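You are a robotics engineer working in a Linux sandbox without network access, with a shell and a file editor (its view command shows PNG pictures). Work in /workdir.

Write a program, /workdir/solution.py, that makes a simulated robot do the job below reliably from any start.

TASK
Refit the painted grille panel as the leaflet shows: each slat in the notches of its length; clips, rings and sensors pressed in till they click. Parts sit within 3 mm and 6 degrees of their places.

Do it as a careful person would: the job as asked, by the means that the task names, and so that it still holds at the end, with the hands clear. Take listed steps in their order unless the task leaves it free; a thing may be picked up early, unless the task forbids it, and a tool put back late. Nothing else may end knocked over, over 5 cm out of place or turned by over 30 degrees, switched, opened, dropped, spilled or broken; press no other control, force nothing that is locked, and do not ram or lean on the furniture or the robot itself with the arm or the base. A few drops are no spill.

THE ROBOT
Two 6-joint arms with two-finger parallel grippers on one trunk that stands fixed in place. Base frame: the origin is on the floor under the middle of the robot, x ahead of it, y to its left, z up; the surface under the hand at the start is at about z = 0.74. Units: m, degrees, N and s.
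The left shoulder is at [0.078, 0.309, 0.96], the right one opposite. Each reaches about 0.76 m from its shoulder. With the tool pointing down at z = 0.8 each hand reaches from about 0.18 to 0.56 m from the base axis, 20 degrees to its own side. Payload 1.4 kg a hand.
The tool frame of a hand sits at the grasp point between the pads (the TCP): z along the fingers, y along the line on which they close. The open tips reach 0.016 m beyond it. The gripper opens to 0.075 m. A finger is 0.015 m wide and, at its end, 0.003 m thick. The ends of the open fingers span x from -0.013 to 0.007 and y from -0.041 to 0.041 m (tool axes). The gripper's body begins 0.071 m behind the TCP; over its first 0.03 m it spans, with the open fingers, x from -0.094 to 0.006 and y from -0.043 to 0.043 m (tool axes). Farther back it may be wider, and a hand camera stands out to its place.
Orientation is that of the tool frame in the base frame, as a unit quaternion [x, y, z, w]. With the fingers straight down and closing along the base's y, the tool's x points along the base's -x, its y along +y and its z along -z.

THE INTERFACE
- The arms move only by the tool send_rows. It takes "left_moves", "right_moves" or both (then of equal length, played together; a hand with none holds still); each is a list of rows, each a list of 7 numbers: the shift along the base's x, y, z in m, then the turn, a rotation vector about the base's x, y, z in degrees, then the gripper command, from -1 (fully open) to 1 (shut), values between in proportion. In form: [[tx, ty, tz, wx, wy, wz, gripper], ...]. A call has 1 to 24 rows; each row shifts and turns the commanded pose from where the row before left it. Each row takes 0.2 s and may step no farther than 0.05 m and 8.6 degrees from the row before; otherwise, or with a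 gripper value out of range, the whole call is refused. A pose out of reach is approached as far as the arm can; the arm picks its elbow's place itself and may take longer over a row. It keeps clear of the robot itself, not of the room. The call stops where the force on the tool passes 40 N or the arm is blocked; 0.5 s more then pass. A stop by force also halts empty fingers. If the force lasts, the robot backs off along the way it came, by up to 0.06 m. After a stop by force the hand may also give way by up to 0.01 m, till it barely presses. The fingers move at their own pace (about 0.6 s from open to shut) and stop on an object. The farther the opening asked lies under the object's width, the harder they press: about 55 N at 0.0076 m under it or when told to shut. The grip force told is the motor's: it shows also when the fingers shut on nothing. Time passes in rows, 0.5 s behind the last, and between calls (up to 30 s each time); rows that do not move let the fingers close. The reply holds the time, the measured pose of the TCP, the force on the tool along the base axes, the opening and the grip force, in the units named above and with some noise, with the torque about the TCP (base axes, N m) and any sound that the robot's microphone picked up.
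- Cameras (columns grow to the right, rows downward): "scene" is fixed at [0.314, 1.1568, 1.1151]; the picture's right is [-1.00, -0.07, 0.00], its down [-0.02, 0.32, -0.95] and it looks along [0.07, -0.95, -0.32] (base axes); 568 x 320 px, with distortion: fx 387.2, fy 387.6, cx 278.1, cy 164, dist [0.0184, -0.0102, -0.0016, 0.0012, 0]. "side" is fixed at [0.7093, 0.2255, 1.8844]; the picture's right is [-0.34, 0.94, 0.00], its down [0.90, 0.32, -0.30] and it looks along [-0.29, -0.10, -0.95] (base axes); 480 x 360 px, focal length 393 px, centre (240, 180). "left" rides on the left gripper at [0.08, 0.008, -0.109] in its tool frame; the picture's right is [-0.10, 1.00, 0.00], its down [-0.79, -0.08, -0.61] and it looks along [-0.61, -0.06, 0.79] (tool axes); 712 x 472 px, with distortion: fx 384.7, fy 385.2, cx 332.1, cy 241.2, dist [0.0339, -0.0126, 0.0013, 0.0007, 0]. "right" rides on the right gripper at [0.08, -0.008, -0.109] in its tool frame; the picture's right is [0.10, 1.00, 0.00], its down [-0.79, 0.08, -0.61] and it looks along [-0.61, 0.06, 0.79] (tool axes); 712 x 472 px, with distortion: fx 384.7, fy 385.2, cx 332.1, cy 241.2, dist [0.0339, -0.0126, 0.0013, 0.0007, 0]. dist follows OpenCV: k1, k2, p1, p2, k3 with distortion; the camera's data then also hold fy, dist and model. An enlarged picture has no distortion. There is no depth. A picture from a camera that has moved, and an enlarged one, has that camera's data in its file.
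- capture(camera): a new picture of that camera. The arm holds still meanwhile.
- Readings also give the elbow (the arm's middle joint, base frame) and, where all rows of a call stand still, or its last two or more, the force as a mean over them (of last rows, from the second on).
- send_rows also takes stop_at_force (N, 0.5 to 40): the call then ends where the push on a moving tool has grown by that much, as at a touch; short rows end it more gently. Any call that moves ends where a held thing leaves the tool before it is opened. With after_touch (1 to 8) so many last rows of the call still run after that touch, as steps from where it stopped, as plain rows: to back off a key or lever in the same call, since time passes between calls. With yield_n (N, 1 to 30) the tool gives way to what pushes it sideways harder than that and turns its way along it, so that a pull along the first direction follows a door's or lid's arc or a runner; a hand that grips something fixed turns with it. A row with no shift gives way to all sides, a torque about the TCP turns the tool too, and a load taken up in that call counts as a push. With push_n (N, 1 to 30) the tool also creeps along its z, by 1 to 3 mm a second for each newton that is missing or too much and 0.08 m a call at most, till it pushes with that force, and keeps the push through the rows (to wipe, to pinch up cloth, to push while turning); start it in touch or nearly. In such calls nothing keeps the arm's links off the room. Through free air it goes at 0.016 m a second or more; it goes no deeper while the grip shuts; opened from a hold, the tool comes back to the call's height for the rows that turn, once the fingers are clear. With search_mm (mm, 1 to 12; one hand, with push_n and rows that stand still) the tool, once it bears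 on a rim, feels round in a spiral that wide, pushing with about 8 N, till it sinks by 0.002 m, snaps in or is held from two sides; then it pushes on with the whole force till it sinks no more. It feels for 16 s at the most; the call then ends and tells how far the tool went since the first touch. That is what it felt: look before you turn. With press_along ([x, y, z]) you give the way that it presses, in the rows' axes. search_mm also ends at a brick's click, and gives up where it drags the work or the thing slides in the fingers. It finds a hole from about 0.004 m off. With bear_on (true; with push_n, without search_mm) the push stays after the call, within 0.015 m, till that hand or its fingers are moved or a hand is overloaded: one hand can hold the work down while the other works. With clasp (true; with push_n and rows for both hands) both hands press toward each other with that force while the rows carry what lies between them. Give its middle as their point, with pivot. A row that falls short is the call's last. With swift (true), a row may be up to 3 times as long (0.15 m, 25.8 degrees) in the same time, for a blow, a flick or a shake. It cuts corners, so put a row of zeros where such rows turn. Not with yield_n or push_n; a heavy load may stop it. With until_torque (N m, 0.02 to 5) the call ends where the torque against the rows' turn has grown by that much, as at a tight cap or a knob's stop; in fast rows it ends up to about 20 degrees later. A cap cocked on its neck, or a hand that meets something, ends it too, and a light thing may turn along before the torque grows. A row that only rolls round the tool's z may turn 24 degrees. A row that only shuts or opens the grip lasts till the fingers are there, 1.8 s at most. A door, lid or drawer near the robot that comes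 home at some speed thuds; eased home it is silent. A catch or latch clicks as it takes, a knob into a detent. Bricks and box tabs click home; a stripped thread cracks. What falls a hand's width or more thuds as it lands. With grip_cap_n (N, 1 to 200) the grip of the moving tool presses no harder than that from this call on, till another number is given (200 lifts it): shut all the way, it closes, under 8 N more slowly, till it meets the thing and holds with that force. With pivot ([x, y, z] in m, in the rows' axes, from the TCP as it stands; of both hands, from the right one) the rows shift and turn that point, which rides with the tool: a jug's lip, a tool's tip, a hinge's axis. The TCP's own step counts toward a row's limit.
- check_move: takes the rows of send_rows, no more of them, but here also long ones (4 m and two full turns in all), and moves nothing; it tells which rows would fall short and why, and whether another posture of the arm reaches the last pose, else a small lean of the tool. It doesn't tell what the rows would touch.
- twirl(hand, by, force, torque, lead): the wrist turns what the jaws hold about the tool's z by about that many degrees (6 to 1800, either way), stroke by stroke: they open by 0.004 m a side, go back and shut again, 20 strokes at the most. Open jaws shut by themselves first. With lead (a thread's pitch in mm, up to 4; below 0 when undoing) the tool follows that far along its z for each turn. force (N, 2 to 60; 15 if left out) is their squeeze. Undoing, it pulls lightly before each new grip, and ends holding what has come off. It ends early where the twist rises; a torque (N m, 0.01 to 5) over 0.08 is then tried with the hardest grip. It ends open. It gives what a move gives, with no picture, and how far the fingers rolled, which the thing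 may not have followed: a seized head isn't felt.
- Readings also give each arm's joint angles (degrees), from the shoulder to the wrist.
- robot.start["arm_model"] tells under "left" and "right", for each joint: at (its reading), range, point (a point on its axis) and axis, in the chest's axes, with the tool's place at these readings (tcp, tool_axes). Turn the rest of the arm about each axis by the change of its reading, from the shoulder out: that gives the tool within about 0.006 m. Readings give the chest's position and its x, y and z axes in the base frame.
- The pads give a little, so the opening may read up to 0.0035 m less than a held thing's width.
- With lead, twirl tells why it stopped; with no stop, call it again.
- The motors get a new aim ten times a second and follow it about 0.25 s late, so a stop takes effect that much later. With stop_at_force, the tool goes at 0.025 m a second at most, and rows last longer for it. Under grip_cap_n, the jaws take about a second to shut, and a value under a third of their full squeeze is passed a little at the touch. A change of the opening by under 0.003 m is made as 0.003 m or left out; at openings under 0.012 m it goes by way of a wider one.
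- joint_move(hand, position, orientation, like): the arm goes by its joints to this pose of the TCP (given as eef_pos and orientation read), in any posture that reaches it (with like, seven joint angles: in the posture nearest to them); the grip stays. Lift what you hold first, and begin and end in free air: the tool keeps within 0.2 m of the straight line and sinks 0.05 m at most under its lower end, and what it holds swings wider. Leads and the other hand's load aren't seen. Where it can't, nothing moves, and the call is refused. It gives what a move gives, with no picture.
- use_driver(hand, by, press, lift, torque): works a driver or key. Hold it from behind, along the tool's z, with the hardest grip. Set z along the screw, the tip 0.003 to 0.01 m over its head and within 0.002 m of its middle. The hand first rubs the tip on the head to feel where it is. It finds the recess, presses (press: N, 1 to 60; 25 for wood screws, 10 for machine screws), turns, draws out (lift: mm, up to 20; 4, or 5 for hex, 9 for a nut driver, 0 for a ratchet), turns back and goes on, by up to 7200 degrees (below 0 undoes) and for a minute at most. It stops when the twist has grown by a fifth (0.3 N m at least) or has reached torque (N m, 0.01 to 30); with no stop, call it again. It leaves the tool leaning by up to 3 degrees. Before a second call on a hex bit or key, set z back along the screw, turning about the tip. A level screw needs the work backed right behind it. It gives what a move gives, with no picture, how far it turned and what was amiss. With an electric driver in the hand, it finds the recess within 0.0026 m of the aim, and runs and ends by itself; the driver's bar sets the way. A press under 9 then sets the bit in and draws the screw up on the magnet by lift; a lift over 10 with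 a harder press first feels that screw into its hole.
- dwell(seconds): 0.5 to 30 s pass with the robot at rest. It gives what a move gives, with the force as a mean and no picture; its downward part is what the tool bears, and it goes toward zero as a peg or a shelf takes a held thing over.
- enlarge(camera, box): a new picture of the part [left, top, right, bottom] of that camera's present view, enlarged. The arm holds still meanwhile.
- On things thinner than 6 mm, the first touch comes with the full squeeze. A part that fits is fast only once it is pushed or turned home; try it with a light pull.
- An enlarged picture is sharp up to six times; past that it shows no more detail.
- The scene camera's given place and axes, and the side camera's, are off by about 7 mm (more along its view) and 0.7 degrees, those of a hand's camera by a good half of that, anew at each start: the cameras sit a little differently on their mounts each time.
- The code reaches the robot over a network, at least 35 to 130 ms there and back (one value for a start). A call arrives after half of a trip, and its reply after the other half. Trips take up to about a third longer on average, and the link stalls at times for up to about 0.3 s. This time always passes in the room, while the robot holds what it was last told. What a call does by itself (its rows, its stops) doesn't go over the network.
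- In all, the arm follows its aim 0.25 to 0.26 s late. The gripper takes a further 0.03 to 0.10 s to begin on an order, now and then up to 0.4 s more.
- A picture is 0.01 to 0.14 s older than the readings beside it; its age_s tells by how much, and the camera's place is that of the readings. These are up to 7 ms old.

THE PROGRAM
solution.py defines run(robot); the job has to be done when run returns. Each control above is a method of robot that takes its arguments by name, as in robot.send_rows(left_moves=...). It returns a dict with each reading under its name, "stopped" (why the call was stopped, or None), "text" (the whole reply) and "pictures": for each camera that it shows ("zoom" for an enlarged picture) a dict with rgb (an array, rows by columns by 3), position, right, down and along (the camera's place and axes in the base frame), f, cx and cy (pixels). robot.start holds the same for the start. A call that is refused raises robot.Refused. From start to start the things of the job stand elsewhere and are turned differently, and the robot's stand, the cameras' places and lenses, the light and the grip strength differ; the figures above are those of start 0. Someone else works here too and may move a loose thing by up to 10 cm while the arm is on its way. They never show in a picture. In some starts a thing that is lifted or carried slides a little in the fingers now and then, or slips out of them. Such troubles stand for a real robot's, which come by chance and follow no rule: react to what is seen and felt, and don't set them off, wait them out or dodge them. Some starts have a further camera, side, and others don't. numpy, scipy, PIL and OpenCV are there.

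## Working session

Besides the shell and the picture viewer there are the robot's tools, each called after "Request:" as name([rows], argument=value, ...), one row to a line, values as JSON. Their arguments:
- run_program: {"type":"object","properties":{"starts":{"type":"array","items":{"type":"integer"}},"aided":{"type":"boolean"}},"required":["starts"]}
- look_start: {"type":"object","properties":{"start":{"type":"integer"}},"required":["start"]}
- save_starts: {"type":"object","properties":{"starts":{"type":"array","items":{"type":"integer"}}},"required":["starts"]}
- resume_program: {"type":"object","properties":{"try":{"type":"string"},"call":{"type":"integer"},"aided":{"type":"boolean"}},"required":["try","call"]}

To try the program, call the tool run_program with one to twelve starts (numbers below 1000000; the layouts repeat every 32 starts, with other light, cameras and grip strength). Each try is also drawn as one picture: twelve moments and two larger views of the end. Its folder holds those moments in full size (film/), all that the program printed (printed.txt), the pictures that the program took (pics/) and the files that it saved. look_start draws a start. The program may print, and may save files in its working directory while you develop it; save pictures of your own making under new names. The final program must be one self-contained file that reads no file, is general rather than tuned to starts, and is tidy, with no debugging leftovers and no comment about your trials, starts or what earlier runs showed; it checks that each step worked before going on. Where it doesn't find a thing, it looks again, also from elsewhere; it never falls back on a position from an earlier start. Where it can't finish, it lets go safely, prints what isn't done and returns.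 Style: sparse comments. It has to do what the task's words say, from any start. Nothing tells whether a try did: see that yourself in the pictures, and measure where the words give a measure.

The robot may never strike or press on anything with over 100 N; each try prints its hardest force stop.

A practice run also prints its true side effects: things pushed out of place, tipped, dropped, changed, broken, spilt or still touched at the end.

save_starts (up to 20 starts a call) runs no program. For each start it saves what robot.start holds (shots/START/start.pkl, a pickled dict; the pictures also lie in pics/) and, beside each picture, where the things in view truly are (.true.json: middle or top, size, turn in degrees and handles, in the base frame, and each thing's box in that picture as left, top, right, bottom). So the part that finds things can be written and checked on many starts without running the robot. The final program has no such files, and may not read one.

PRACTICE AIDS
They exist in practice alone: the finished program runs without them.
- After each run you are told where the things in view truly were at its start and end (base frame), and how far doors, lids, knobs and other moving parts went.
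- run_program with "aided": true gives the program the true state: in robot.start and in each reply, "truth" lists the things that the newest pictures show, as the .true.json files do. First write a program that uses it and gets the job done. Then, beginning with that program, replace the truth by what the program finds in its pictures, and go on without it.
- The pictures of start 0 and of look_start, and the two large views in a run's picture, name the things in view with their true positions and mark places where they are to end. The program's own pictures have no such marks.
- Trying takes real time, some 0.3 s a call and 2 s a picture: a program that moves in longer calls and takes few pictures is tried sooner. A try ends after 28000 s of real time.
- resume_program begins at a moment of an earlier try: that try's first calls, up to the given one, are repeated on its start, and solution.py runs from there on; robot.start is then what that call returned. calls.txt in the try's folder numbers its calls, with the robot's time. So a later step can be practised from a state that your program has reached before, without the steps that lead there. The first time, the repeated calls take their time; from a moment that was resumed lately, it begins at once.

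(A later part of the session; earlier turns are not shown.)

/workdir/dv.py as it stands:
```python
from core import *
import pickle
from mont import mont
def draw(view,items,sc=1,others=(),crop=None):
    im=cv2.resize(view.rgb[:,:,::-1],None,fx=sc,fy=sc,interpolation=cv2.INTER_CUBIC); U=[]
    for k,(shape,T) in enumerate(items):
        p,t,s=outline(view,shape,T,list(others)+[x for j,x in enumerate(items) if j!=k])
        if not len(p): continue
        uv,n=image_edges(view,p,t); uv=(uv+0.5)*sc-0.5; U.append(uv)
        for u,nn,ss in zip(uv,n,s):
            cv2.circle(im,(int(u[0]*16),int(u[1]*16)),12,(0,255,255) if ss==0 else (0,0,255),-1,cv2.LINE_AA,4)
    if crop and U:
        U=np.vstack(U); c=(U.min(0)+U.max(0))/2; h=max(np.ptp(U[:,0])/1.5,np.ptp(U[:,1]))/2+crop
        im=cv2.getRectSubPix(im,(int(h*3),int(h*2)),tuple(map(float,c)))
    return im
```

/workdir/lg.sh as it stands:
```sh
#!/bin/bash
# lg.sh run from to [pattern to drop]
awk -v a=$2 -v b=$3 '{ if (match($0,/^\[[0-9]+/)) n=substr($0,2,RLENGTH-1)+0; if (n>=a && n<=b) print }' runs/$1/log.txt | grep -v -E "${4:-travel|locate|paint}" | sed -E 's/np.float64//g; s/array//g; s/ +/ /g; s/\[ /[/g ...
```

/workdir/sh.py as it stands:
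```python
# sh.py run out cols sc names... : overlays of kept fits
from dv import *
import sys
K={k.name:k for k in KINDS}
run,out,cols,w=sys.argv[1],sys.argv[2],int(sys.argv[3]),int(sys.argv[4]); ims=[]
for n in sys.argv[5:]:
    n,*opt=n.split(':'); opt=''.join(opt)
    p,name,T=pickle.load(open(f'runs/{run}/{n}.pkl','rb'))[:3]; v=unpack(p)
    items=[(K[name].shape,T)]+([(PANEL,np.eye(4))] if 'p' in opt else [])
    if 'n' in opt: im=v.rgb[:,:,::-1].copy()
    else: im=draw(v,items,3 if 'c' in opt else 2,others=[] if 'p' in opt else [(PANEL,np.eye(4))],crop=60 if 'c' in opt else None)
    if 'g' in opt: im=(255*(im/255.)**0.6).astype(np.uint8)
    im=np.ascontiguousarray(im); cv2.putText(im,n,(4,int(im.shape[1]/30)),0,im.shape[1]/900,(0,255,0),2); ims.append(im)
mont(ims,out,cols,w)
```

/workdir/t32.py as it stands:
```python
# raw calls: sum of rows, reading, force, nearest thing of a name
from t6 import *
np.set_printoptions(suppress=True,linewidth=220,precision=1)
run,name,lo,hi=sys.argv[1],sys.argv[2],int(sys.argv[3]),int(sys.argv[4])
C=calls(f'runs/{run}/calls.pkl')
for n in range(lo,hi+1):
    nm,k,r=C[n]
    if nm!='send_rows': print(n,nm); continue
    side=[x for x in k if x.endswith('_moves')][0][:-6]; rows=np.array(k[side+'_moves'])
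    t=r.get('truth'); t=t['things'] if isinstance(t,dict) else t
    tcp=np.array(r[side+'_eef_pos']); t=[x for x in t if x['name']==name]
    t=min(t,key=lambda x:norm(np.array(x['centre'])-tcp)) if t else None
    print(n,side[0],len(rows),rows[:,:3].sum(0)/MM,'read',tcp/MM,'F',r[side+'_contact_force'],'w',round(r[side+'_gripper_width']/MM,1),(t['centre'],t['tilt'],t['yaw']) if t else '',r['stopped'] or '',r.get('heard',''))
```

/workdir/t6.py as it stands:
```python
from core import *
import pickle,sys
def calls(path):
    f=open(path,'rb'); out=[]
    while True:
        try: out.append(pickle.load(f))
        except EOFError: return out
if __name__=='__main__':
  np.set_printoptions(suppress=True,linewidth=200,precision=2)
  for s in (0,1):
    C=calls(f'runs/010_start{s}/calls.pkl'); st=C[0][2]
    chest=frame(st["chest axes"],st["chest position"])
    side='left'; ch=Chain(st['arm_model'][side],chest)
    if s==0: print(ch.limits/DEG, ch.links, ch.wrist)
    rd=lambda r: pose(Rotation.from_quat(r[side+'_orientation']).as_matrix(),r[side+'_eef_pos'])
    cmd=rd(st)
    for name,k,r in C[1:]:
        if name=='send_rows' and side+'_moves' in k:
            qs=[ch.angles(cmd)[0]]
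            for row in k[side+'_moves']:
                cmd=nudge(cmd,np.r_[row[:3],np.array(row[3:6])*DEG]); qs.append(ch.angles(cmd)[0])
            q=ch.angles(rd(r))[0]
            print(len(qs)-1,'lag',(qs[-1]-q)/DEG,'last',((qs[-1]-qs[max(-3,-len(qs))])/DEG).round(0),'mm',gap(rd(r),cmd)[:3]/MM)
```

```bash
cd /workdir && python3 t32.py 018_start71 "push clip" 324 420 | cut -c1-150; python3 sh.py 018_start71 tmp/a.png 2 700 spot315 hold323:cg hold326:g hold394:g; ls runs/018_start71/film
```

```text
324 r 24 [-60.5 111.4  36.2] read [505.7 -48.  809.5] F [-2.3, -2.4, 0.2] w 18.0 ([0.509, -0.04, 0.797], 37, 83.0)  
325 r 10 [-32.8  51.2  -4.9] read [472.6   2.4 804. ] F [0.0, -0.2, 0.8] w 18.0 ([0.475, 0.006, 0.791], 17, 109.0)  
326 capture
327 r 1 [-1.1 -1.6 -4.3] read [472.8   0.7 801.2] F [0.4, 1.9, -0.1] w 18.0 ([0.475, 0.004, 0.788], 16, 110.0)  
328 r 1 [-2.7  1.5 -3.2] read [472.3   1.8 800.7] F [-0.7, -2.6, 1.4] w 18.0 ([0.475, 0.005, 0.788], 17, 109.0)  
329 r 1 [-2.2  0.4 -2.7] read [471.9   1.8 800.3] F [-0.6, -1.6, 3.5] w 18.0 ([0.475, 0.004, 0.788], 16, 109.0)  
330 r 1 [-1.8  0.4 -2.3] read [471.7   1.9 799.9] F [0.4, 0.2, 4.7] w 18.0 ([0.475, 0.004, 0.788], 16, 109.0)  
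331 r 8 [-0.   0.1 -7. ] read [472.1   0.9 793.3] F [0.6, -0.2, 3.5] w 18.0 ([0.476, 0.003, 0.782], 16, 109.0)  
332 r 8 [-0.   0.  -3.5] read [472.1   0.8 792.8] F [-0.8, -0.7, 6.5] w 18.0 ([0.476, 0.004, 0.782], 15, 109.0)  
333 r 1 [ 0.  -0.   4.4] read [472.1   1.3 793.7] F [-0.7, -1.9, 3.5] w 18.0 ([0.476, 0.004, 0.782], 15, 109.0)  
334 r 1 [ 0.  -0.   6.6] read [471.1   1.8 795.9] F [2.5, 1.0, -2.4] w 18.0 ([0.475, 0.004, 0.783], 16, 109.0)  
335 r 1 [-1.5  0.8  3.6] read [470.7   2.6 798.1] F [4.3, 0.4, -6.5] w 18.0 ([0.474, 0.004, 0.784], 17, 109.0)  
336 r 1 [-1.1  0.  -0.1] read [470.3   2.5 797.6] F [6.4, 0.7, -4.3] w 18.0 ([0.474, 0.004, 0.784], 17, 109.0)  
337 r 1 [-0.7  0.1  0.4] read [469.3   2.4 800. ] F [5.2, 0.5, -0.7] w 18.0 ([0.473, 0.004, 0.787], 16, 109.0)  
338 r 1 [ 0.3  0.2 -2. ] read [469.5   2.4 799.2] F [4.7, 0.6, 0.7] w 18.0 ([0.473, 0.004, 0.786], 16, 109.0)  
339 r 8 [-0.   0.1 -7. ] read [469.6   2.4 794. ] F [-0.1, -3.2, 2.0] w 18.0 ([0.474, 0.004, 0.782], 16, 109.0)  
340 r 1 [ 0. -0.  2.] read [469.7   2.5 794.5] F [2.0, -3.2, 0.0] w 18.0 ([0.474, 0.004, 0.782], 16, 109.0)  
341 r 1 [ 0.  -0.   5.5] read [470.1   2.6 795.5] F [4.6, -1.1, -3.5] w 18.0 ([0.474, 0.004, 0.782], 16, 109.0)  
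342 r 1 [-0.   0.5  4. ] read [470.    2.8 796.9] F [6.4, -0.8, -6.3] w 18.0 ([0.474, 0.005, 0.782], 17, 109.0)  
343 r 1 [0.1 0.3 1.1] read [469.9   3.2 797.9] F [7.6, 0.6, -6.9] w 18.0 ([0.474, 0.005, 0.783], 17, 109.0)  
344 r 8 [-0.   0.1 -7. ] read [469.4   2.7 798.4] F [3.8, 0.1, 1.1] w 18.0 ([0.474, 0.005, 0.786], 16, 109.0)  
345 r 1 [ 0.  -0.   6.4] read [468.3   3.  801.8] F [2.6, 1.0, 0.2] w 18.0 ([0.472, 0.005, 0.788], 16, 109.0)  
346 r 1 [ 0.  -0.   1.1] read [466.9   3.7 802.2] F [0.7, -0.4, 0.2] w 18.0 ([0.47, 0.006, 0.789], 17, 109.0)  
347 r 1 [ 3.7 -1.6  0.8] read [468.    3.1 802.2] F [-0.6, -3.0, -0.6] w 18.0 ([0.471, 0.007, 0.789], 17, 109.0)  
348 capture
349 r 1 [ 0.6 -2.1 -2.6] read [469.8   0.8 801.2] F [-1.1, 1.1, 3.9] w 18.0 ([0.471, 0.006, 0.789], 16, 109.0)  
350 r 1 [-2.8  1.4 -3.8] read [468.4   2.1 800.7] F [-2.8, -3.8, 4.8] w 18.0 ([0.471, 0.006, 0.789], 16, 108.0)  
351 r 1 [-1.4  0.1 -3.3] read [468.4   1.9 800.2] F [-2.1, -2.6, 6.2] w 18.0 ([0.471, 0.006, 0.789], 16, 108.0)  
352 r 1 [-1.4  0.3 -2.8] read [468.7   1.7 800. ] F [-1.1, 1.4, 6.9] w 18.0 ([0.471, 0.006, 0.789], 15, 108.0)  
353 r 8 [-0.  0. -7.] read [470.2   1.1 798.3] F [-4.3, 0.3, 11.5] w 18.0 ([0.473, 0.006, 0.788], 14, 108.0)  
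354 r 1 [ 0. -0.  7.] read [470.5   1.4 799.4] F [-1.6, 0.3, 5.7] w 18.0 ([0.473, 0.006, 0.788], 15, 108.0)  
355 r 1 [ 0.  -0.   0.5] read [470.4   1.5 799.5] F [-1.2, 1.1, 5.4] w 18.0 ([0.473, 0.006, 0.788], 15, 108.0)  
356 r 1 [-3.9  0.7 -0.6] read [468.6   3.2 799.6] F [0.2, -0.7, 5.4] w 18.0 ([0.473, 0.006, 0.788], 16, 108.0)  
357 r 1 [-2.1 -1.  -2.2] read [468.5   3.3 799.4] F [2.0, 2.3, 5.9] w 18.0 ([0.473, 0.006, 0.788], 16, 108.0)  
358 r 1 [-2.  -1.1 -2. ] read [468.6   2.5 799.3] F [2.7, 2.1, 5.7] w 18.0 ([0.473, 0.006, 0.788], 16, 108.0)  
359 r 1 [-2.1 -0.3 -1.9] read [467.8   2.7 798.8] F [1.1, -1.4, 6.2] w 18.0 ([0.473, 0.006, 0.788], 16, 108.0)  
360 r 8 [-0.  0. -7.] read [468.6   1.8 797.4] F [-1.7, -0.3, 14.0] w 18.0 ([0.473, 0.006, 0.788], 15, 108.0)  
361 r 1 [ 0.  -0.   6.1] read [468.1   1.8 799. ] F [3.7, 3.0, 5.5] w 18.0 ([0.473, 0.006, 0.788], 15, 108.0)  
362 r 1 [ 0.  -0.   1.4] read [467.8   2.3 799. ] F [2.2, 0.3, 6.6] w 18.0 ([0.473, 0.006, 0.788], 15, 108.0)  
363 r 1 [-2.3  0.4 -0.1] read [467.2   2.6 799.2] F [4.2, 1.7, 5.6] w 18.0 ([0.473, 0.006, 0.788], 16, 108.0)  
364 r 1 [-1.7  0.1 -1.8] read [466.8   2.7 798.5] F [3.5, 1.5, 8.9] w 18.0 ([0.473, 0.006, 0.788], 16, 108.0)  
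365 r 1 [-1.3 -0.  -1.1] read [466.6   2.8 798.7] F [3.5, 1.4, 6.4] w 18.0 ([0.473, 0.006, 0.788], 16, 108.0)  
366 r 1 [-1.1 -0.1 -1.3] read [466.    3.1 798.3] F [3.0, -3.4, 7.7] w 18.0 ([0.473, 0.006, 0.788], 16, 107.0)  
367 r 8 [-0.  0. -7.] read [466.5   2.3 796.7] F [-1.3, -2.3, 15.5] w 18.0 ([0.472, 0.006, 0.788], 14, 108.0)  
368 r 1 [ 0.  -0.   5.4] read [466.4   2.2 798.2] F [2.2, -0.2, 8.6] w 18.0 ([0.472, 0.006, 0.788], 15, 108.0)  
369 r 1 [ 0.  -0.   2.1] read [466.3   2.4 798.5] F [4.0, 1.8, 7.7] w 18.0 ([0.472, 0.006, 0.788], 15, 107.0)  
370 r 1 [1.7 0.8 3.9] read [466.2   2.4 798.9] F [2.4, -3.1, 5.3] w 18.0 ([0.472, 0.006, 0.788], 17, 107.0)  
371 capture
372 r 1 [ 0.5  1.8 -2.1] read [466.2   2.9 798.8] F [1.7, -3.2, 7.4] w 18.0 ([0.472, 0.006, 0.788], 17, 107.0)  
373 r 1 [-1.2  2.7 -3.6] read [465.6   3.4 798.4] F [3.4, -1.9, 10.2] w 18.0 ([0.471, 0.006, 0.788], 16, 108.0)  
374 r 1 [-0.6  2.2 -3.2] read [465.9   3.7 798.1] F [0.7, -3.9, 12.7] w 18.0 ([0.472, 0.006, 0.788], 16, 107.0)  
375 r 1 [-0.9  1.9 -2.9] read [466.1   3.8 797.9] F [-0.1, -1.7, 15.1] w 18.0 ([0.472, 0.006, 0.788], 16, 107.0)  
376 r 8 [-0.  0. -7.] read [467.1   2.3 796.4] F [-4.8, -3.6, 21.5] w 18.0 ([0.471, 0.006, 0.789], 15, 108.0)  
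377 r 1 [ 0.  -0.   7.3] read [466.5   3.5 797.7] F [-0.5, -1.8, 13.5] w 18.0 ([0.471, 0.006, 0.788], 15, 108.0)  
378 r 1 [ 0.  -0.   0.2] read [466.6   3.5 797.7] F [-0.5, 0.1, 13.3] w 18.0 ([0.472, 0.006, 0.788], 16, 107.0)  
379 r 1 [-2.   2.6 -1. ] read [466.4   4.  797.4] F [-1.0, -3.7, 13.8] w 18.0 ([0.472, 0.006, 0.788], 17, 107.0)  
380 r 1 [-1.9  2.1 -2.2] read [465.7   4.2 797.2] F [-0.2, -5.3, 16.9] w 18.0 ([0.472, 0.006, 0.788], 16, 107.0)  
381 r 1 [-1.2  1.9 -2. ] read [465.5   4.5 797.2] F [0.1, -5.3, 16.2] w 18.0 ([0.472, 0.006, 0.788], 16, 107.0)  
382 r 1 [-1.   1.6 -2. ] read [465.7   4.7 796.9] F [0.1, -4.0, 19.4] w 18.0 ([0.472, 0.006, 0.788], 16, 107.0)  
383 r 8 [-0.  0. -7.] read [465.5   3.8 795.5] F [-5.5, -6.1, 25.9] w 18.0 ([0.472, 0.006, 0.788], 15, 107.0)  
384 r 1 [ 0.  -0.   6.3] read [465.7   4.2 797. ] F [-0.2, -2.0, 16.2] w 18.0 ([0.472, 0.006, 0.788], 15, 107.0)  
385 r 1 [ 0.  -0.   1.2] read [465.7   4.4 797.3] F [-1.2, -3.9, 16.1] w 18.0 ([0.472, 0.006, 0.788], 16, 107.0)  
386 r 1 [-2.6  1.7 -0.6] read [465.5   4.4 796.8] F [0.5, -6.1, 15.8] w 18.0 ([0.472, 0.006, 0.788], 17, 107.0)  
387 r 1 [-2.5  1.7 -1.6] read [465.    4.9 796.8] F [3.6, -5.5, 19.3] w 18.0 ([0.472, 0.006, 0.788], 17, 107.0)  
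388 r 1 [-2.   1.2 -1.6] read [464.6   5.4 796.9] F [4.0, -6.0, 18.8] w 18.0 ([0.472, 0.006, 0.788], 16, 107.0)  
389 r 1 [-1.6  0.7 -1.7] read [464.2   5.2 796.3] F [3.5, -6.7, 19.8] w 18.0 ([0.472, 0.006, 0.788], 16, 107.0)  
390 r 8 [-0.  0. -7.] read [464.4   4.6 794.9] F [-1.8, -6.0, 26.4] w 18.0 ([0.471, 0.006, 0.788], 15, 107.0)  
391 r 1 [ 0.  -0.   5.9] read [464.6   4.8 796. ] F [1.2, -4.1, 18.5] w 18.0 ([0.472, 0.006, 0.788], 15, 107.0)  
392 r 1 [ 0.  -0.   1.6] read [464.7   4.9 796.3] F [1.0, -5.2, 16.5] w 18.0 ([0.472, 0.006, 0.788], 15, 107.0)  
393 r 1 [-0.1 -1.3  3.8] read [465.1   4.4 796.6] F [3.3, -5.6, 15.7] w 18.0 ([0.472, 0.006, 0.788], 18, 107.0)  
394 capture
395 r 1 [-2.6  1.9 -2.3] read [464.3   5.1 796.6] F [5.4, -7.9, 17.2] w 18.0 ([0.472, 0.006, 0.788], 17, 107.0)  
396 r 1 [-3.2  2.6 -4. ] read [463.6   6.  795.9] F [5.0, -8.7, 19.3] w 18.0 ([0.472, 0.006, 0.788], 16, 107.0)  
397 r 1 [-2.5  1.7 -3.3] read [463.5   6.  795.5] F [4.3, -9.0, 22.1] w 18.0 ([0.472, 0.006, 0.788], 16, 107.0)  
398 r 1 [-2.4  1.7 -2.9] read [463.3   6.2 795.2] F [3.9, -9.3, 22.3] w 18.0 ([0.472, 0.006, 0.788], 16, 107.0)  
399 r 8 [-0.  0. -7.] read [462.9   4.6 791.1] F [0.0, -8.1, 27.8] w 18.0 ([0.472, 0.006, 0.788], 15, 107.0)  
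400 r 1 [ 0.  -0.   4.6] read [463.6   5.4 794.4] F [2.2, -7.0, 24.5] w 18.0 ([0.472, 0.006, 0.788], 15, 107.0)  
401 r 1 [ 0.  -0.   2.9] read [463.5   5.7 794.9] F [4.5, -7.0, 21.7] w 18.0 ([0.472, 0.006, 0.788], 15, 107.0)  
402 r 1 [-2.4  2.  -0.8] read [463.8   5.9 794.8] F [3.7, -9.1, 22.5] w 18.0 ([0.472, 0.006, 0.788], 17, 107.0)  
403 r 1 [-2.7  1.8 -2.2] read [462.9   6.  794.2] F [4.3, -10.0, 25.8] w 18.0 ([0.472, 0.006, 0.788], 17, 107.0)  
404 r 1 [-1.8  1.7 -1.6] read [462.7   6.4 794.4] F [4.4, -12.1, 25.5] w 18.0 ([0.472, 0.006, 0.788], 16, 107.0)  
405 r 1 [-1.6  1.3 -1.8] read [462.7   6.4 793.8] F [5.3, -12.6, 26.9] w 18.0 ([0.472, 0.006, 0.788], 17, 107.0)  
406 r 8 [-0.  0. -7.] read [461.6   4.9 788.7] F [1.9, -11.3, 30.0] w 18.0 ([0.472, 0.006, 0.788], 16, 107.0)  
407 r 1 [ 0.  -0.   2.1] read [461.9   5.3 790.1] F [3.3, -11.1, 27.3] w 18.0 ([0.472, 0.006, 0.788], 16, 107.0)  
408 r 1 [ 0.  -0.   5.4] read [462.5   6.  793.9] F [4.8, -8.4, 24.6] w 18.0 ([0.472, 0.006, 0.788], 16, 107.0)  
409 r 1 [-0.4 -2.8  0.1] read [463.1   5.3 793.5] F [3.1, -9.2, 25.3] w 18.0 ([0.472, 0.006, 0.788], 17, 107.0)  
410 r 1 [-1. -2. -1.] read [462.5   3.9 792.6] F [3.1, -8.9, 26.4] w 18.0 ([0.472, 0.006, 0.788], 17, 107.0)  
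411 r 1 [-0.4 -0.6 -0.1] read [462.4   3.9 792.5] F [2.7, -8.7, 26.2] w 18.0 ([0.472, 0.006, 0.788], 17, 107.0)  
412 r 8 [-0.  0. -7.] read [460.8   2.9 787.5] F [1.0, -10.2, 30.5] w 18.0 ([0.472, 0.006, 0.788], 17, 107.0)  
413 r 8 [-0.   0.  -3.5] read [461.4   2.5 786.5] F [0.0, -9.4, 33.7] w 18.0 ([0.472, 0.006, 0.788], 17, 107.0)  
414 r 1 [ 0.  -0.   3.5] read [461.3   2.7 787.5] F [2.6, -7.4, 29.7] w 18.0 ([0.472, 0.006, 0.788], 17, 107.0)  
415 r 1 [ 0.  -0.   7.5] read [462.5   4.4 793.2] F [4.8, -8.2, 25.1] w 18.0 ([0.472, 0.006, 0.788], 17, 107.0)  
416 r 24 [  78.7 -123.1    8.1] read [499.4 -67.5 778.9] F [-3.4, 4.3, 9.9] w 19.6 ([0.503, -0.048, 0.782], 89, 2.0)  
417 r 10 [ 19.5 -37.5 -19.7] read [ 534.3 -119.1  798.7] F [-3.3, 0.6, 11.1] w 19.6 ([0.541, -0.106, 0.806], 112, -49.0) stopped in row 9 (right hand)
418 r 2 [ 0.1 -0.  30.1] read [ 529.1 -119.6  820.9] F [0.2, 0.0, -2.3] w 19.6 ([0.536, -0.107, 0.826], 110, -46.0)  
419 r 13 [ 37.5 -39.9 -35.8] read [ 565.4 -159.7  786. ] F [1.3, 0.3, 0.1] w 19.6 ([0.571, -0.147, 0.781], 85, -22.0)  
420 r 4 [  1.2   0.2 -26.4] read [ 565.7 -159.9  758.5] F [-2.4, 0.0, 0.6] w 19.6 ([0.572, -0.147, 0.753], 85, -22.0)  
00_0s.png
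01_39s.png
02_79s.png
03_142s.png
04_218s.png
05_307s.png
06_436s.png
07_608s.png
08_788s.png
09_974s.png
10_1141s.png
11_1277s.png
```

View /workdir/tmp/a.png

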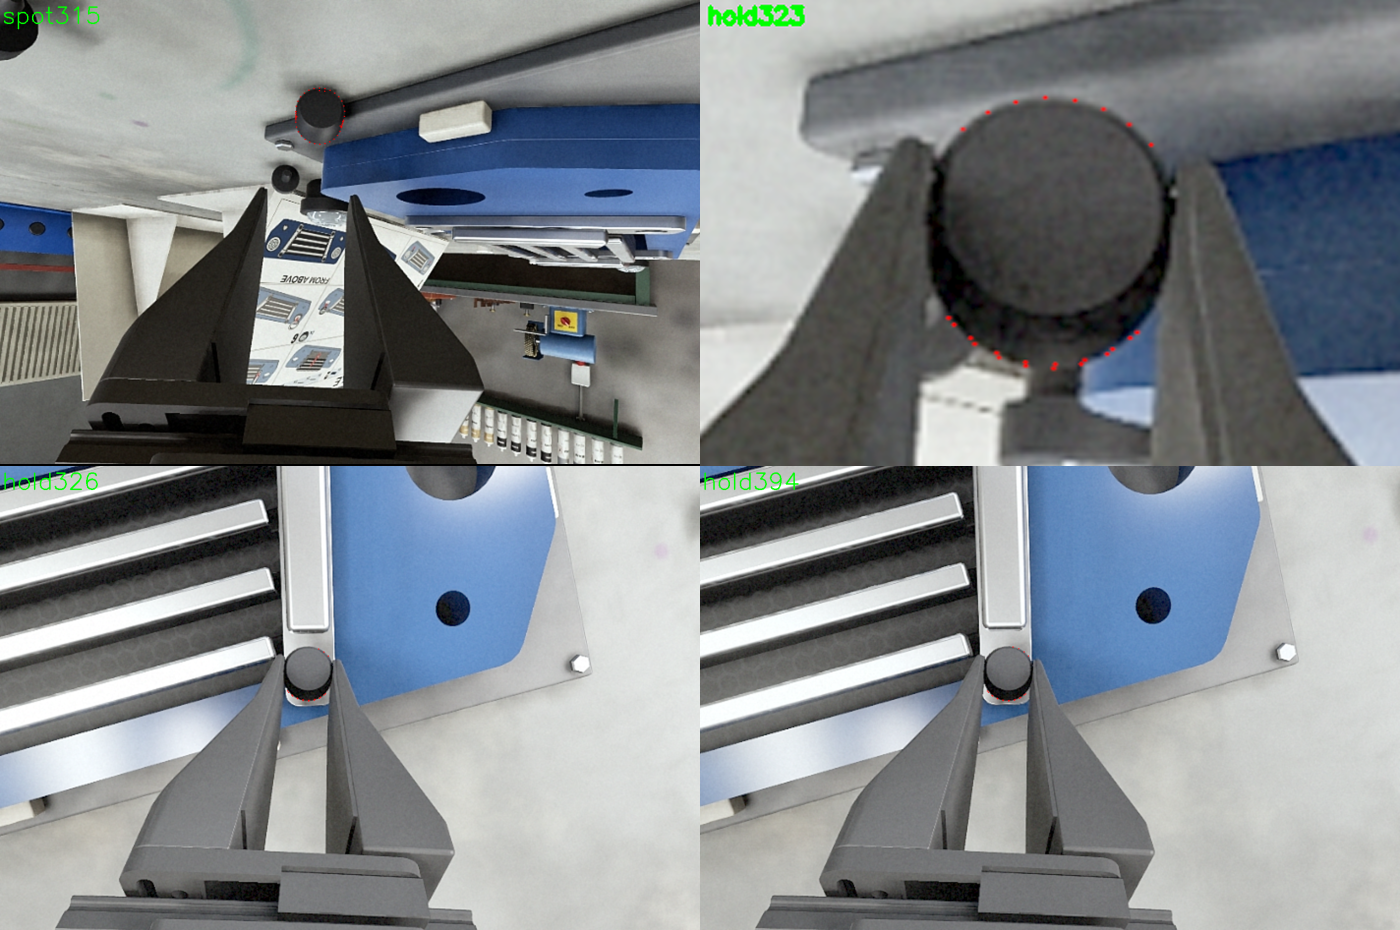

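```bash
cd /workdir && W=170 ./lg.sh 018_start15 452 520 'paint|wider|stock'; echo; W=170 ./lg.sh 018_start13 160 185 'paint|wider|stock'
```

```text
[452 775s] sink 0.5 [-0.3 -0.1 2.7 0.1 -0.4 0.1] [-4.1 -3.9 0.1]
[453 776s] HEIGHT fog light 2.7
[453 776s] truth-est [4.0 0.8 4.9] z 0.774 tilt 1 est 0.1 yaw 
[456 780s] travel right [-19.0 -154.0 121.] miss [-1.5 -2.3 -0.5] [-0.3 -0.3 -0.5] None
[457 780s] locate right doubt 2.7 score 0.91 115 off [-1.05 0.4 0.25 0.09 -0.03 -0.47]
[458 783s] travel right [11.0 -237.0 117.] miss [-2.4 5.2 -1.4] [0.5 -0.2 -0.6] None
[459 783s] locate right doubt 2.6 score 0.93 159 off [-2.13 -0.42 0.27 -0.3 -0.06 -0.31]
[459 783s] SITS fog light [(0.73, 190, (1.4)), (0.73, 191, (1.5))] 0.76 [True, True]
[459 783s] truth-est [3.9 1.1 5.2] z 0.771 tilt 0 est 0.6 yaw 
[459 783s] costs [[1.5]] 0 0 0
[459 783s] take left fog light cost 1.5 tilt (45, 0, 11) miss [507.8 -12.9 -176.7 22.8 -34.0 -40.4]
[460 788s] travel right [-296.0 -689.0 212.] miss [0.4 0.0 1.5] [-0.0 -0.1 -0.2] None
[461 792s] travel left [220.0 277.0 34.] miss [-2.7 1.0 -1.7] [0.2 -0.4 -0.] None
[462 792s] locate left doubt 2.6 score 0.0 0 off [0.0 0.0 0.0 0.0 0.0 0.]
[462 792s] spot fog light 0.73 (0.73, 1.0, 110) moved [2.1 -2.6 -0.9] False
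[462 792s] take left fog light cost 1.5 tilt (46, 0, 9) miss [-0.2 -0.8 -2.8 0.3 -1.3 -2.4]
[467 797s] at part [1.6 1.0 3.7 0.2 -0.3 0.1]
[468 798s] gripped 46.4
[470 800s] locate left doubt 2.6 score 0.0 0 off [0.0 0.0 0.0 0.0 0.0 0.]
[470 800s] SLID? 0.48 78 0.55 77
[470 800s] hold 0.48 78 [-2.2 0.1 -0.5 0.1 -1.3 -0.1] width 46.4 False
[470 800s] truth-est [4.4 -1.3 5.8] z 0.778 tilt 0 est 1.8 yaw 
[470 800s] put inf (34, 0, 0)
[470 800s] TROUBLE a fog light can't be put in place with this hold
[471 802s] travel left [220.0 273.0 31.] miss [-0.3 -0.8 -0.] [0.1 -0.2 0.] None
[475 806s] TROUBLE a fog light was put back
[475 806s] truth-est [5.4 1.3 5.4] z 0.757 tilt 0 est 1.9 yaw 
[476 808s] travel left [96.0 294.0 112.] miss [0.6 0.1 -1.1] [-0.3 0.0 -0.2] None
[477 808s] locate left doubt 2.5 score 0.88 10 off [-0.19 0.0 -0.12 0.01 0.03 -0.01]
[478 810s] travel left [120.0 194.0 112.] miss [0.1 0.5 0.5] [-0.0 0.3 0.4] None
[479 810s] locate left doubt 2.5 score 0.0 0 off [0.0 0.0 0.0 0.0 0.0 0.]
[480 812s] travel left [76.0 236.0 86.] miss [-1.8 -1.9 -0.3] [-0.2 0.1 -0.6] None
[481 812s] locate left doubt 2.5 score 0.0 0 off [0.0 0.0 0.0 0.0 0.0 0.]
[481 812s] found [('fog light', False, 0.89, (0.89, 1.0, 123), [234.0, 279.0, -13.0], 1)]
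[481 812s] costs [[1.6]] 0 0 0
[481 812s] take left fog light cost 1.6 tilt (49, 0, 30) miss [148.6 38.1 -52.7 3.3 -8.0 14.8]
[482 823s] travel left [226.0 275.0 34.] miss [-1.2 1.1 -2.] [-0.2 0.4 0.7] None
[483 823s] locate left doubt 2.6 score 0.0 0 off [0.0 0.0 0.0 0.0 0.0 0.]
[483 823s] spot fog light 0.7 (0.7, 1.0, 109) moved [-0.3 -4.2 -1.6] False
[483 823s] take left fog light cost 1.6 tilt (49, 0, 29) miss [-0.8 -2.7 -3.1 0.4 -0.3 -0.]
[487 827s] at part [-0.0 -0.3 0.9 0.1 0.2 0.]
[488 829s] gripped 46.6
[489 830s] TROUBLE a fog light slipped out of the fingers
[489 830s] truth-est [1.5 -1.2 -17.3] z 0.757 tilt 0 est 0.7 yaw 
[490 832s] stopped stopped in row 1 (left hand): the held thing left the tool; the commanded pose is now the measured one
[490 832s] travel left [100.0 242.0 112.] miss [-126.5 -28.6 82.3] [-7.4 17.9 -14.3] stopped in row 1 (left hand): the held thing left the tool; the commanded pose is now
[490 832s] SHORT stopped in row 1 (left hand): the held thing left the tool; the commanded pose is now the measured one
[492 834s] travel left [100.0 242.0 112.] miss [-0.3 0.7 -1.6] [0.2 0.2 -0.4] None
[493 834s] locate left doubt 2.5 score 0.0 0 off [0.0 0.0 0.0 0.0 0.0 0.]
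[494 836s] travel left [97.0 294.0 112.] miss [-1.7 -1.1 -1.6] [-0.2 0.3 0.] None
[495 836s] locate left doubt 2.5 score 0.0 0 off [0.29 -0.01 0.17 -0.01 -0.04 0.02]
[496 838s] travel left [122.0 194.0 112.] miss [0.6 1.0 3.1] [0.1 -0.2 0.7] None
[497 838s] locate left doubt 2.5 score 0.0 0 off [0.0 0.0 0.0 0.0 0.0 0.]
[497 838s] found [('fog light', False, 0.88, (0.88, 1.0, 124), [233.0, 276.0, -13.0], 1)]
[497 838s] costs [[1.6]] 0 0 0
[497 838s] take left fog light cost 1.6 tilt (49, 0, 30) miss [103.9 78.9 -76.2 10.3 -15.9 -5.9]
[498 850s] travel left [225.0 272.0 34.] miss [-0.3 -1.0 -2.6] [0.1 -0.1 -0.7] None
[499 850s] locate left doubt 2.6 score 0.0 0 off [0.0 0.0 0.0 0.0 0.0 0.]
[499 850s] spot fog light 0.75 (0.75, 1.0, 108) moved [-1.7 -0.6 -0.6] False
[499 850s] take left fog light cost 1.6 tilt (47, 0, 33) miss [-0.4 -1.4 -2.9 -0.8 1.8 2.1]
[504 854s] at part [-0.6 0.1 -0.3 -0.1 0.4 -0.2]
[505 856s] gripped 46.4
[507 857s] locate left doubt 2.6 score 0.0 0 off [0.0 0.0 0.0 0.0 0.0 0.]
[507 857s] hold 0.75 85 [-1.5 -0.1 -0.1 0.1 -0.4 -0.1] width 46.4 False
[507 857s] truth-est [3.6 -1.4 6.1] z 0.778 tilt 0 est 1.2 yaw 
[507 857s] put 0.0 (45, 0, 0)
[507 857s] present miss [-207.4 -89.2 14.6 -0.1 1.8 -33.2]
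[508 861s] travel left [13.0 181.0 40.] miss [-1.1 -2.4 -4.6] [0.0 -0.3 -0.1] None
[509 861s] locate left doubt 2.5 score 0.93 48 off [0.62 -0.78 0.09 -0.02 0.08 -0.11]
[509 861s] SLID? 0.49 85 0.51 85
[509 861s] hold 0.49 85 [0.2 0.0 -0.0 0.1 -0.1 -0.1] width 46.4 True
[509 861s] truth-est [2.5 0.1 5.1] z 0.798 tilt 2 est 1.0 yaw 
[509 861s] present miss [-0.6 -1.0 -4.5 0.2 -0.4 -0.1]
[511 863s] dip 0 [-1.0 0.] [-0.1 0.5 17.6 0.0 -0.3 -0.3]
[512 865s] sink 11.0 [1.9 -0.3 10.8 0.2 -0.7 0.2] [0.4 -0.4 0.5]
[513 867s] sink 7.5 [1.9 -0.3 8.3 0.2 -0.7 0.2] [0.1 1.0 -0.3]
[514 870s] sink 4.0 [1.5 -0.1 4.9 0.2 -0.8 0.3] [1.3 0.3 -0.2]
[515 872s] sink 0.5 [1.8 -0.7 1.4 0.1 -0.6 0.1] [1.4 0.3 -1.5]
[515 872s] HEIGHT fog light 1.4
[515 872s] truth-est [2.2 0.7 5.1] z 0.772 tilt 0 est 0.0 yaw 
[518 878s] travel left [17.0 157.0 122.] miss [-0.2 -1.9 -0.3] [0.2 0.4 -0.3] None
[519 878s] locate left doubt 2.5 score 0.93 95 off [-0.15 -0.6 0.12 -0.08 -0.12 -0.04]
[520 882s] travel left [-15.0 174.0 118.] miss [-0.2 -0.4 -0.9] [-0.1 -0.6 0.6] None

[160 304s] locate right doubt 3.2 score 0.93 272 off [1.57 1.8 -2.34 -0.44 0.34 -0.71]
[161 309s] travel right [-39.0 -11.0 110.] miss [-0.1 0.6 -3.3] [-0.1 0.1 -0.9] None
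[162 309s] locate right doubt 2.9 score 0.96 336 off [-2.32 1.72 -0.34 -0.22 0.14 -0.26]
[162 309s] SITS long slat [(0.52, 133, (0.7)), (0.56, 136, (1.7))] 0.83 [True, True]
[162 309s] truth-est [-1.5 -2.9 2.3] z 0.771 tilt 0 est 0.4 yaw 0.2
[162 309s] costs [[5.2, 2.6], [2.0, 2.0]] 0 1 1
[162 309s] take right side trim cost 2.6 tilt (30, 0, 21) miss [-22.3 -307.9 -89.3 2.3 -9.9 11.4]
[163 313s] travel right [-64.0 -318.0 24.] miss [-2.8 1.9 -1.5] [-0.1 0.1 -0.4] None
[164 313s] locate right doubt 3.0 score 0.96 152 off [-3.48 1.47 0.05 -0.06 0.15 -0.14]
[164 313s] spot side trim 0.8 (0.8, 1.0, 100) moved [-2.9 1.2 -0.3] True
[164 313s] take right side trim cost 2.6 tilt (30, 0, 20) miss [-1.8 1.5 -1.5 0.0 -0.1 -0.9]
[168 317s] at part [-0.1 -0.3 0.4 0.0 0.3 -0.]
[169 318s] gripped 0.0
[171 320s] TROUBLE a side trim wasn't gripped
[171 320s] truth-est [46.5 24.1 1.5] z 0.748 tilt 0 est 0.3 yaw -0.5
[172 325s] travel right [-75.0 -295.0 166.] miss [-2.7 1.2 1.2] [0.1 -0.1 0.1] None
[173 325s] locate right doubt 2.9 score 0.96 241 off [-2.46 1.14 -1.02 -0.02 0.22 -0.79]
[174 330s] travel right [-74.0 -318.0 167.] miss [-4.5 2.2 -4.1] [0.0 0.3 -1.3] None
[175 330s] locate right doubt 2.7 score 0.96 227 off [-2.54 1.8 0.15 0.16 -0.23 -0.28]
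[176 334s] travel right [-72.0 -360.0 162.] miss [-0.3 0.5 1.7] [0.6 -0.5 0.1] None
[177 334s] locate right doubt 2.7 score 0.85 17 off [-0.36 0.18 0.11 -0.0 0.08 0.04]
[177 334s] found [('side trim', False, 0.92, (0.92, 1.0, 135), [-13.0, -291.0, -22.0], 0), ('side trim', False, 0.54, (0.54, 1.0, 103), [-18.0, -270.0, -22.0], 180), ('si
[177 334s] costs [[2.0, 2.0], [2.0, 2.0]] 0 0 0
[177 334s] take left side trim cost 2.0 tilt (30, 0, 20) miss [148.3 -637.9 -186.7 16.1 -18.9 -36.1]
[178 348s] travel right [-198.0 -642.0 210.] miss [-3.5 0.5 -0.6] [0.2 -0.1 -0.5] None
[180 355s] travel left [-43.0 -301.0 24.] miss [-3.3 0.5 1.5] [0.3 -0.3 0.4] None
[181 355s] locate left doubt 2.8 score 0.93 140 off [-3.63 1.43 -2.17 0.37 0.22 -0.37]
[181 355s] spot side trim 0.76 (0.76, 1.0, 124) moved [1.0 -0.4 -0.2] True
[181 355s] take left side trim cost 2.0 tilt (30, 0, 20) miss [1.6 -0.9 4.1 -0.3 -0.5 0.8]
[184 358s] at part [-0.2 0.5 -0.1 0.1 -0.0 -0.1]
[185 359s] gripped 17.0
```

```bash
cd /workdir && for a in "14 289 298" "14 343 352" "15 317 326" "44 215 224"; do set -- $a; echo == $1; W=230 ./lg.sh 018_start$1 $2 $3 'paint|wider|locate|travel|stock'; done; grep -m1 stock runs/018_start14/log.txt; grep -m1 stock runs/018_start15/log.txt; grep -m1 stock runs/018_start44/log.txt
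```

```text
== 14
[291 505s] spot push clip 0.15 (0.23, 0.65, 65) moved [9.3 -10.9 -0.5] False
[291 505s] TROUBLE a push clip isn't where it was
[291 505s] truth-est [15.1 7.2 1.8] z 0.749 tilt 90 est 85.6 yaw 
[297 517s] found [('push clip', False, 0.86, (0.86, 1.0, 73), [23.0, -500.0, -21.0], 89), ('push clip', False, 0.59, (0.59, 1.0, 68), [208.0, -335.0, -21.0], 90)]
[297 517s] costs [[inf, inf, inf], [inf, inf, inf], [inf, inf, inf]] 1 1 0
[297 517s] staging left 288 4.8 2.0 [-206.0 169.]
[297 517s] staging right 288 4.8 2.0 [-226.0 -191.]
[297 517s] take left push clip cost 1.7 tilt (46, 0, -21) miss [223.0 -447.8 -188.7 12.6 -45.0 -70.9]
== 14
[345 595s] spot push clip 0.39 (0.39, 1.0, 73) moved [-0.2 -6.6 -1.4] False
[345 595s] TROUBLE a push clip isn't where it was
[345 595s] truth-est [17.3 9.1 -0.8] z 0.749 tilt 90 est 179.3 yaw 
[351 607s] found [('push clip', False, 0.89, (0.89, 1.0, 72), [23.0, -500.0, -20.0], 90), ('push clip', False, 0.87, (0.87, 1.0, 73), [205.0, -332.0, -20.0], 92)]
[351 607s] costs [[inf, inf], [inf, inf]] 1 1 0
[351 607s] staging left 288 inf 2.0 [-226.0 -191.]
[351 607s] staging right 288 3.2 2.0 [-226.0 -191.]
[351 607s] take right push clip cost 0.2 tilt (0, 0, -87) miss [77.5 29.5 -135.7 6.4 8.7 -102.6]
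== 15
[319 570s] spot push clip 0.06 (0.11, 0.52, 71) moved [4.6 -3.7 -0.5] True
[319 570s] TROUBLE a push clip isn't where it was
[319 570s] truth-est [-3.2 -83.1 3.5] z 0.75 tilt 90 est 90.3 yaw 
[325 582s] found [('push clip', False, 0.94, (0.94, 1.0, 72), [-229.0, -23.0, -21.0], 88), ('push clip', False, 0.4, (0.4, 1.0, 43), [-273.0, 41.0, -17.0], 180), ('push clip', False, 0.37, (0.45, 0.87, 69), [-90.0, 223.0, -20.0], 
[325 582s] costs [[inf, inf], [inf, inf]] 0 0 0
[325 582s] staging left 288 5.7 2.0 [-160.0 293.]
[325 582s] staging right 288 3.8 2.0 [-226.0 -151.]
[325 582s] take right push clip cost 0.8 tilt (32, 0, 150) miss [68.1 668.7 -188.1 -29.3 23.4 -157.3]
== 44
[215 417s] SITS side trim [(0.85, 243, (1.2)), (0.85, 245, (1.4))] 1.0 [True, True]
[215 417s] truth-est [-15.3 -4.6 3.6] z 0.778 tilt 0 est 0.3 yaw -0.5
[215 417s] costs [[inf, inf, inf, inf], [inf, inf, inf, inf], [5.8, 6.0, 4.9, inf], [inf, inf, inf, inf]] 2 2 0
[215 417s] take left push clip cost 4.9 tilt (40, 0, -78) miss [-95.1 -228.5 -99.7 -29.6 -3.7 9.1]
[217 420s] spot push clip 0.22 (0.43, 0.51, 46) moved [-2.1 -12.2 4.8] False
[217 420s] TROUBLE a push clip isn't where it was
[217 420s] truth-est [-73.3 -10.7 4.7] z 0.75 tilt 90 est 90.4 yaw 
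[224 437s] found [('push clip', False, 0.95, (0.95, 1.0, 73), [-141.0, -337.0, -20.0], 90), ('push clip', False, 0.91, (0.91, 1.0, 74), [58.0, -484.0, -20.0], 93), ('push clip', False, 0.45, (0.45, 1.0, 59), [30.0, -361.0, -21.0],
[224 437s] costs [[inf, inf, inf, inf], [inf, inf, inf, inf], [inf, inf, inf, inf], [inf, inf, inf, inf]] 1 1 0
[224 437s] staging left 288 3.2 2.0 [-200.0 32.]
[224 437s] staging right 288 3.3 2.0 [-200.0 -132.]
[224 437s] take left push clip cost 0.2 tilt (0, 0, -32) miss [-64.4 -81.4 -130.2 9.6 4.9 63.8]
[50 77s] stock [('shortest ', 0.86, -228, -87), ('short sla', 0.85, -203, 161), ('longest s', 0.82, -128, 196), ('long slat', 0.8, -185, -124), ('side trim', 0.75, -110, 452), ('side trim', 0.68, -195, -382), ('push clip', 0.95, 205, -334), ('push clip', 0.93, 57, -337), ('push clip', 0.92, 26, -505), ('push clip', 0.89, -111, -123), ('fog light', 0.92, 173, 298), ('fog light', 0.83, -80, -474), ('fog light', 0.73, -48, -294), ('fog light', 0.73, 40, 477), ('parking s', 0.93, 95, 338)]
[51 84s] stock [('short sla', 0.82, -239, 104), ('longest s', 0.82, -171, 146), ('long slat', 0.82, -198, -157), ('shortest ', 0.78, -134, -129), ('side trim', 0.85, -53, 318), ('side trim', 0.71, -144, -482), ('push clip', 0.95, 147, -327), ('push clip', 0.93, 146, -247), ('push clip', 0.88, -39, -321), ('push clip', 0.86, -158, -342), ('fog light', 0.9, 228, 278), ('fog light', 0.82, 32, -284), ('fog light', 0.71, 128, 11), ('fog light', 0.7, -141, 412), ('parking s', 0.9, 143, 274), ('parking s', 0.9, 126, 433)]
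[52 88s] stock [('longest s', 0.83, -109, 76), ('shortest ', 0.8, -163, -66), ('short sla', 0.78, -207, 197), ('long slat', 0.77, -217, -175), ('side trim', 0.86, -151, 406), ('side trim', 0.85, -180, -396), ('push clip', 0.96, 145, -389), ('push clip', 0.93, 134, -139), ('push clip', 0.92, -89, -328), ('push clip', 0.91, 48, -485), ('fog light', 0.95, -138, -258), ('fog light', 0.94, -60, 296), ('fog light', 0.74, 1, -299), ('fog light', 0.73, 3, 463), ('parking s', 0.93, 125, 295), ('parking s', 0.93, -160, 97)]
```

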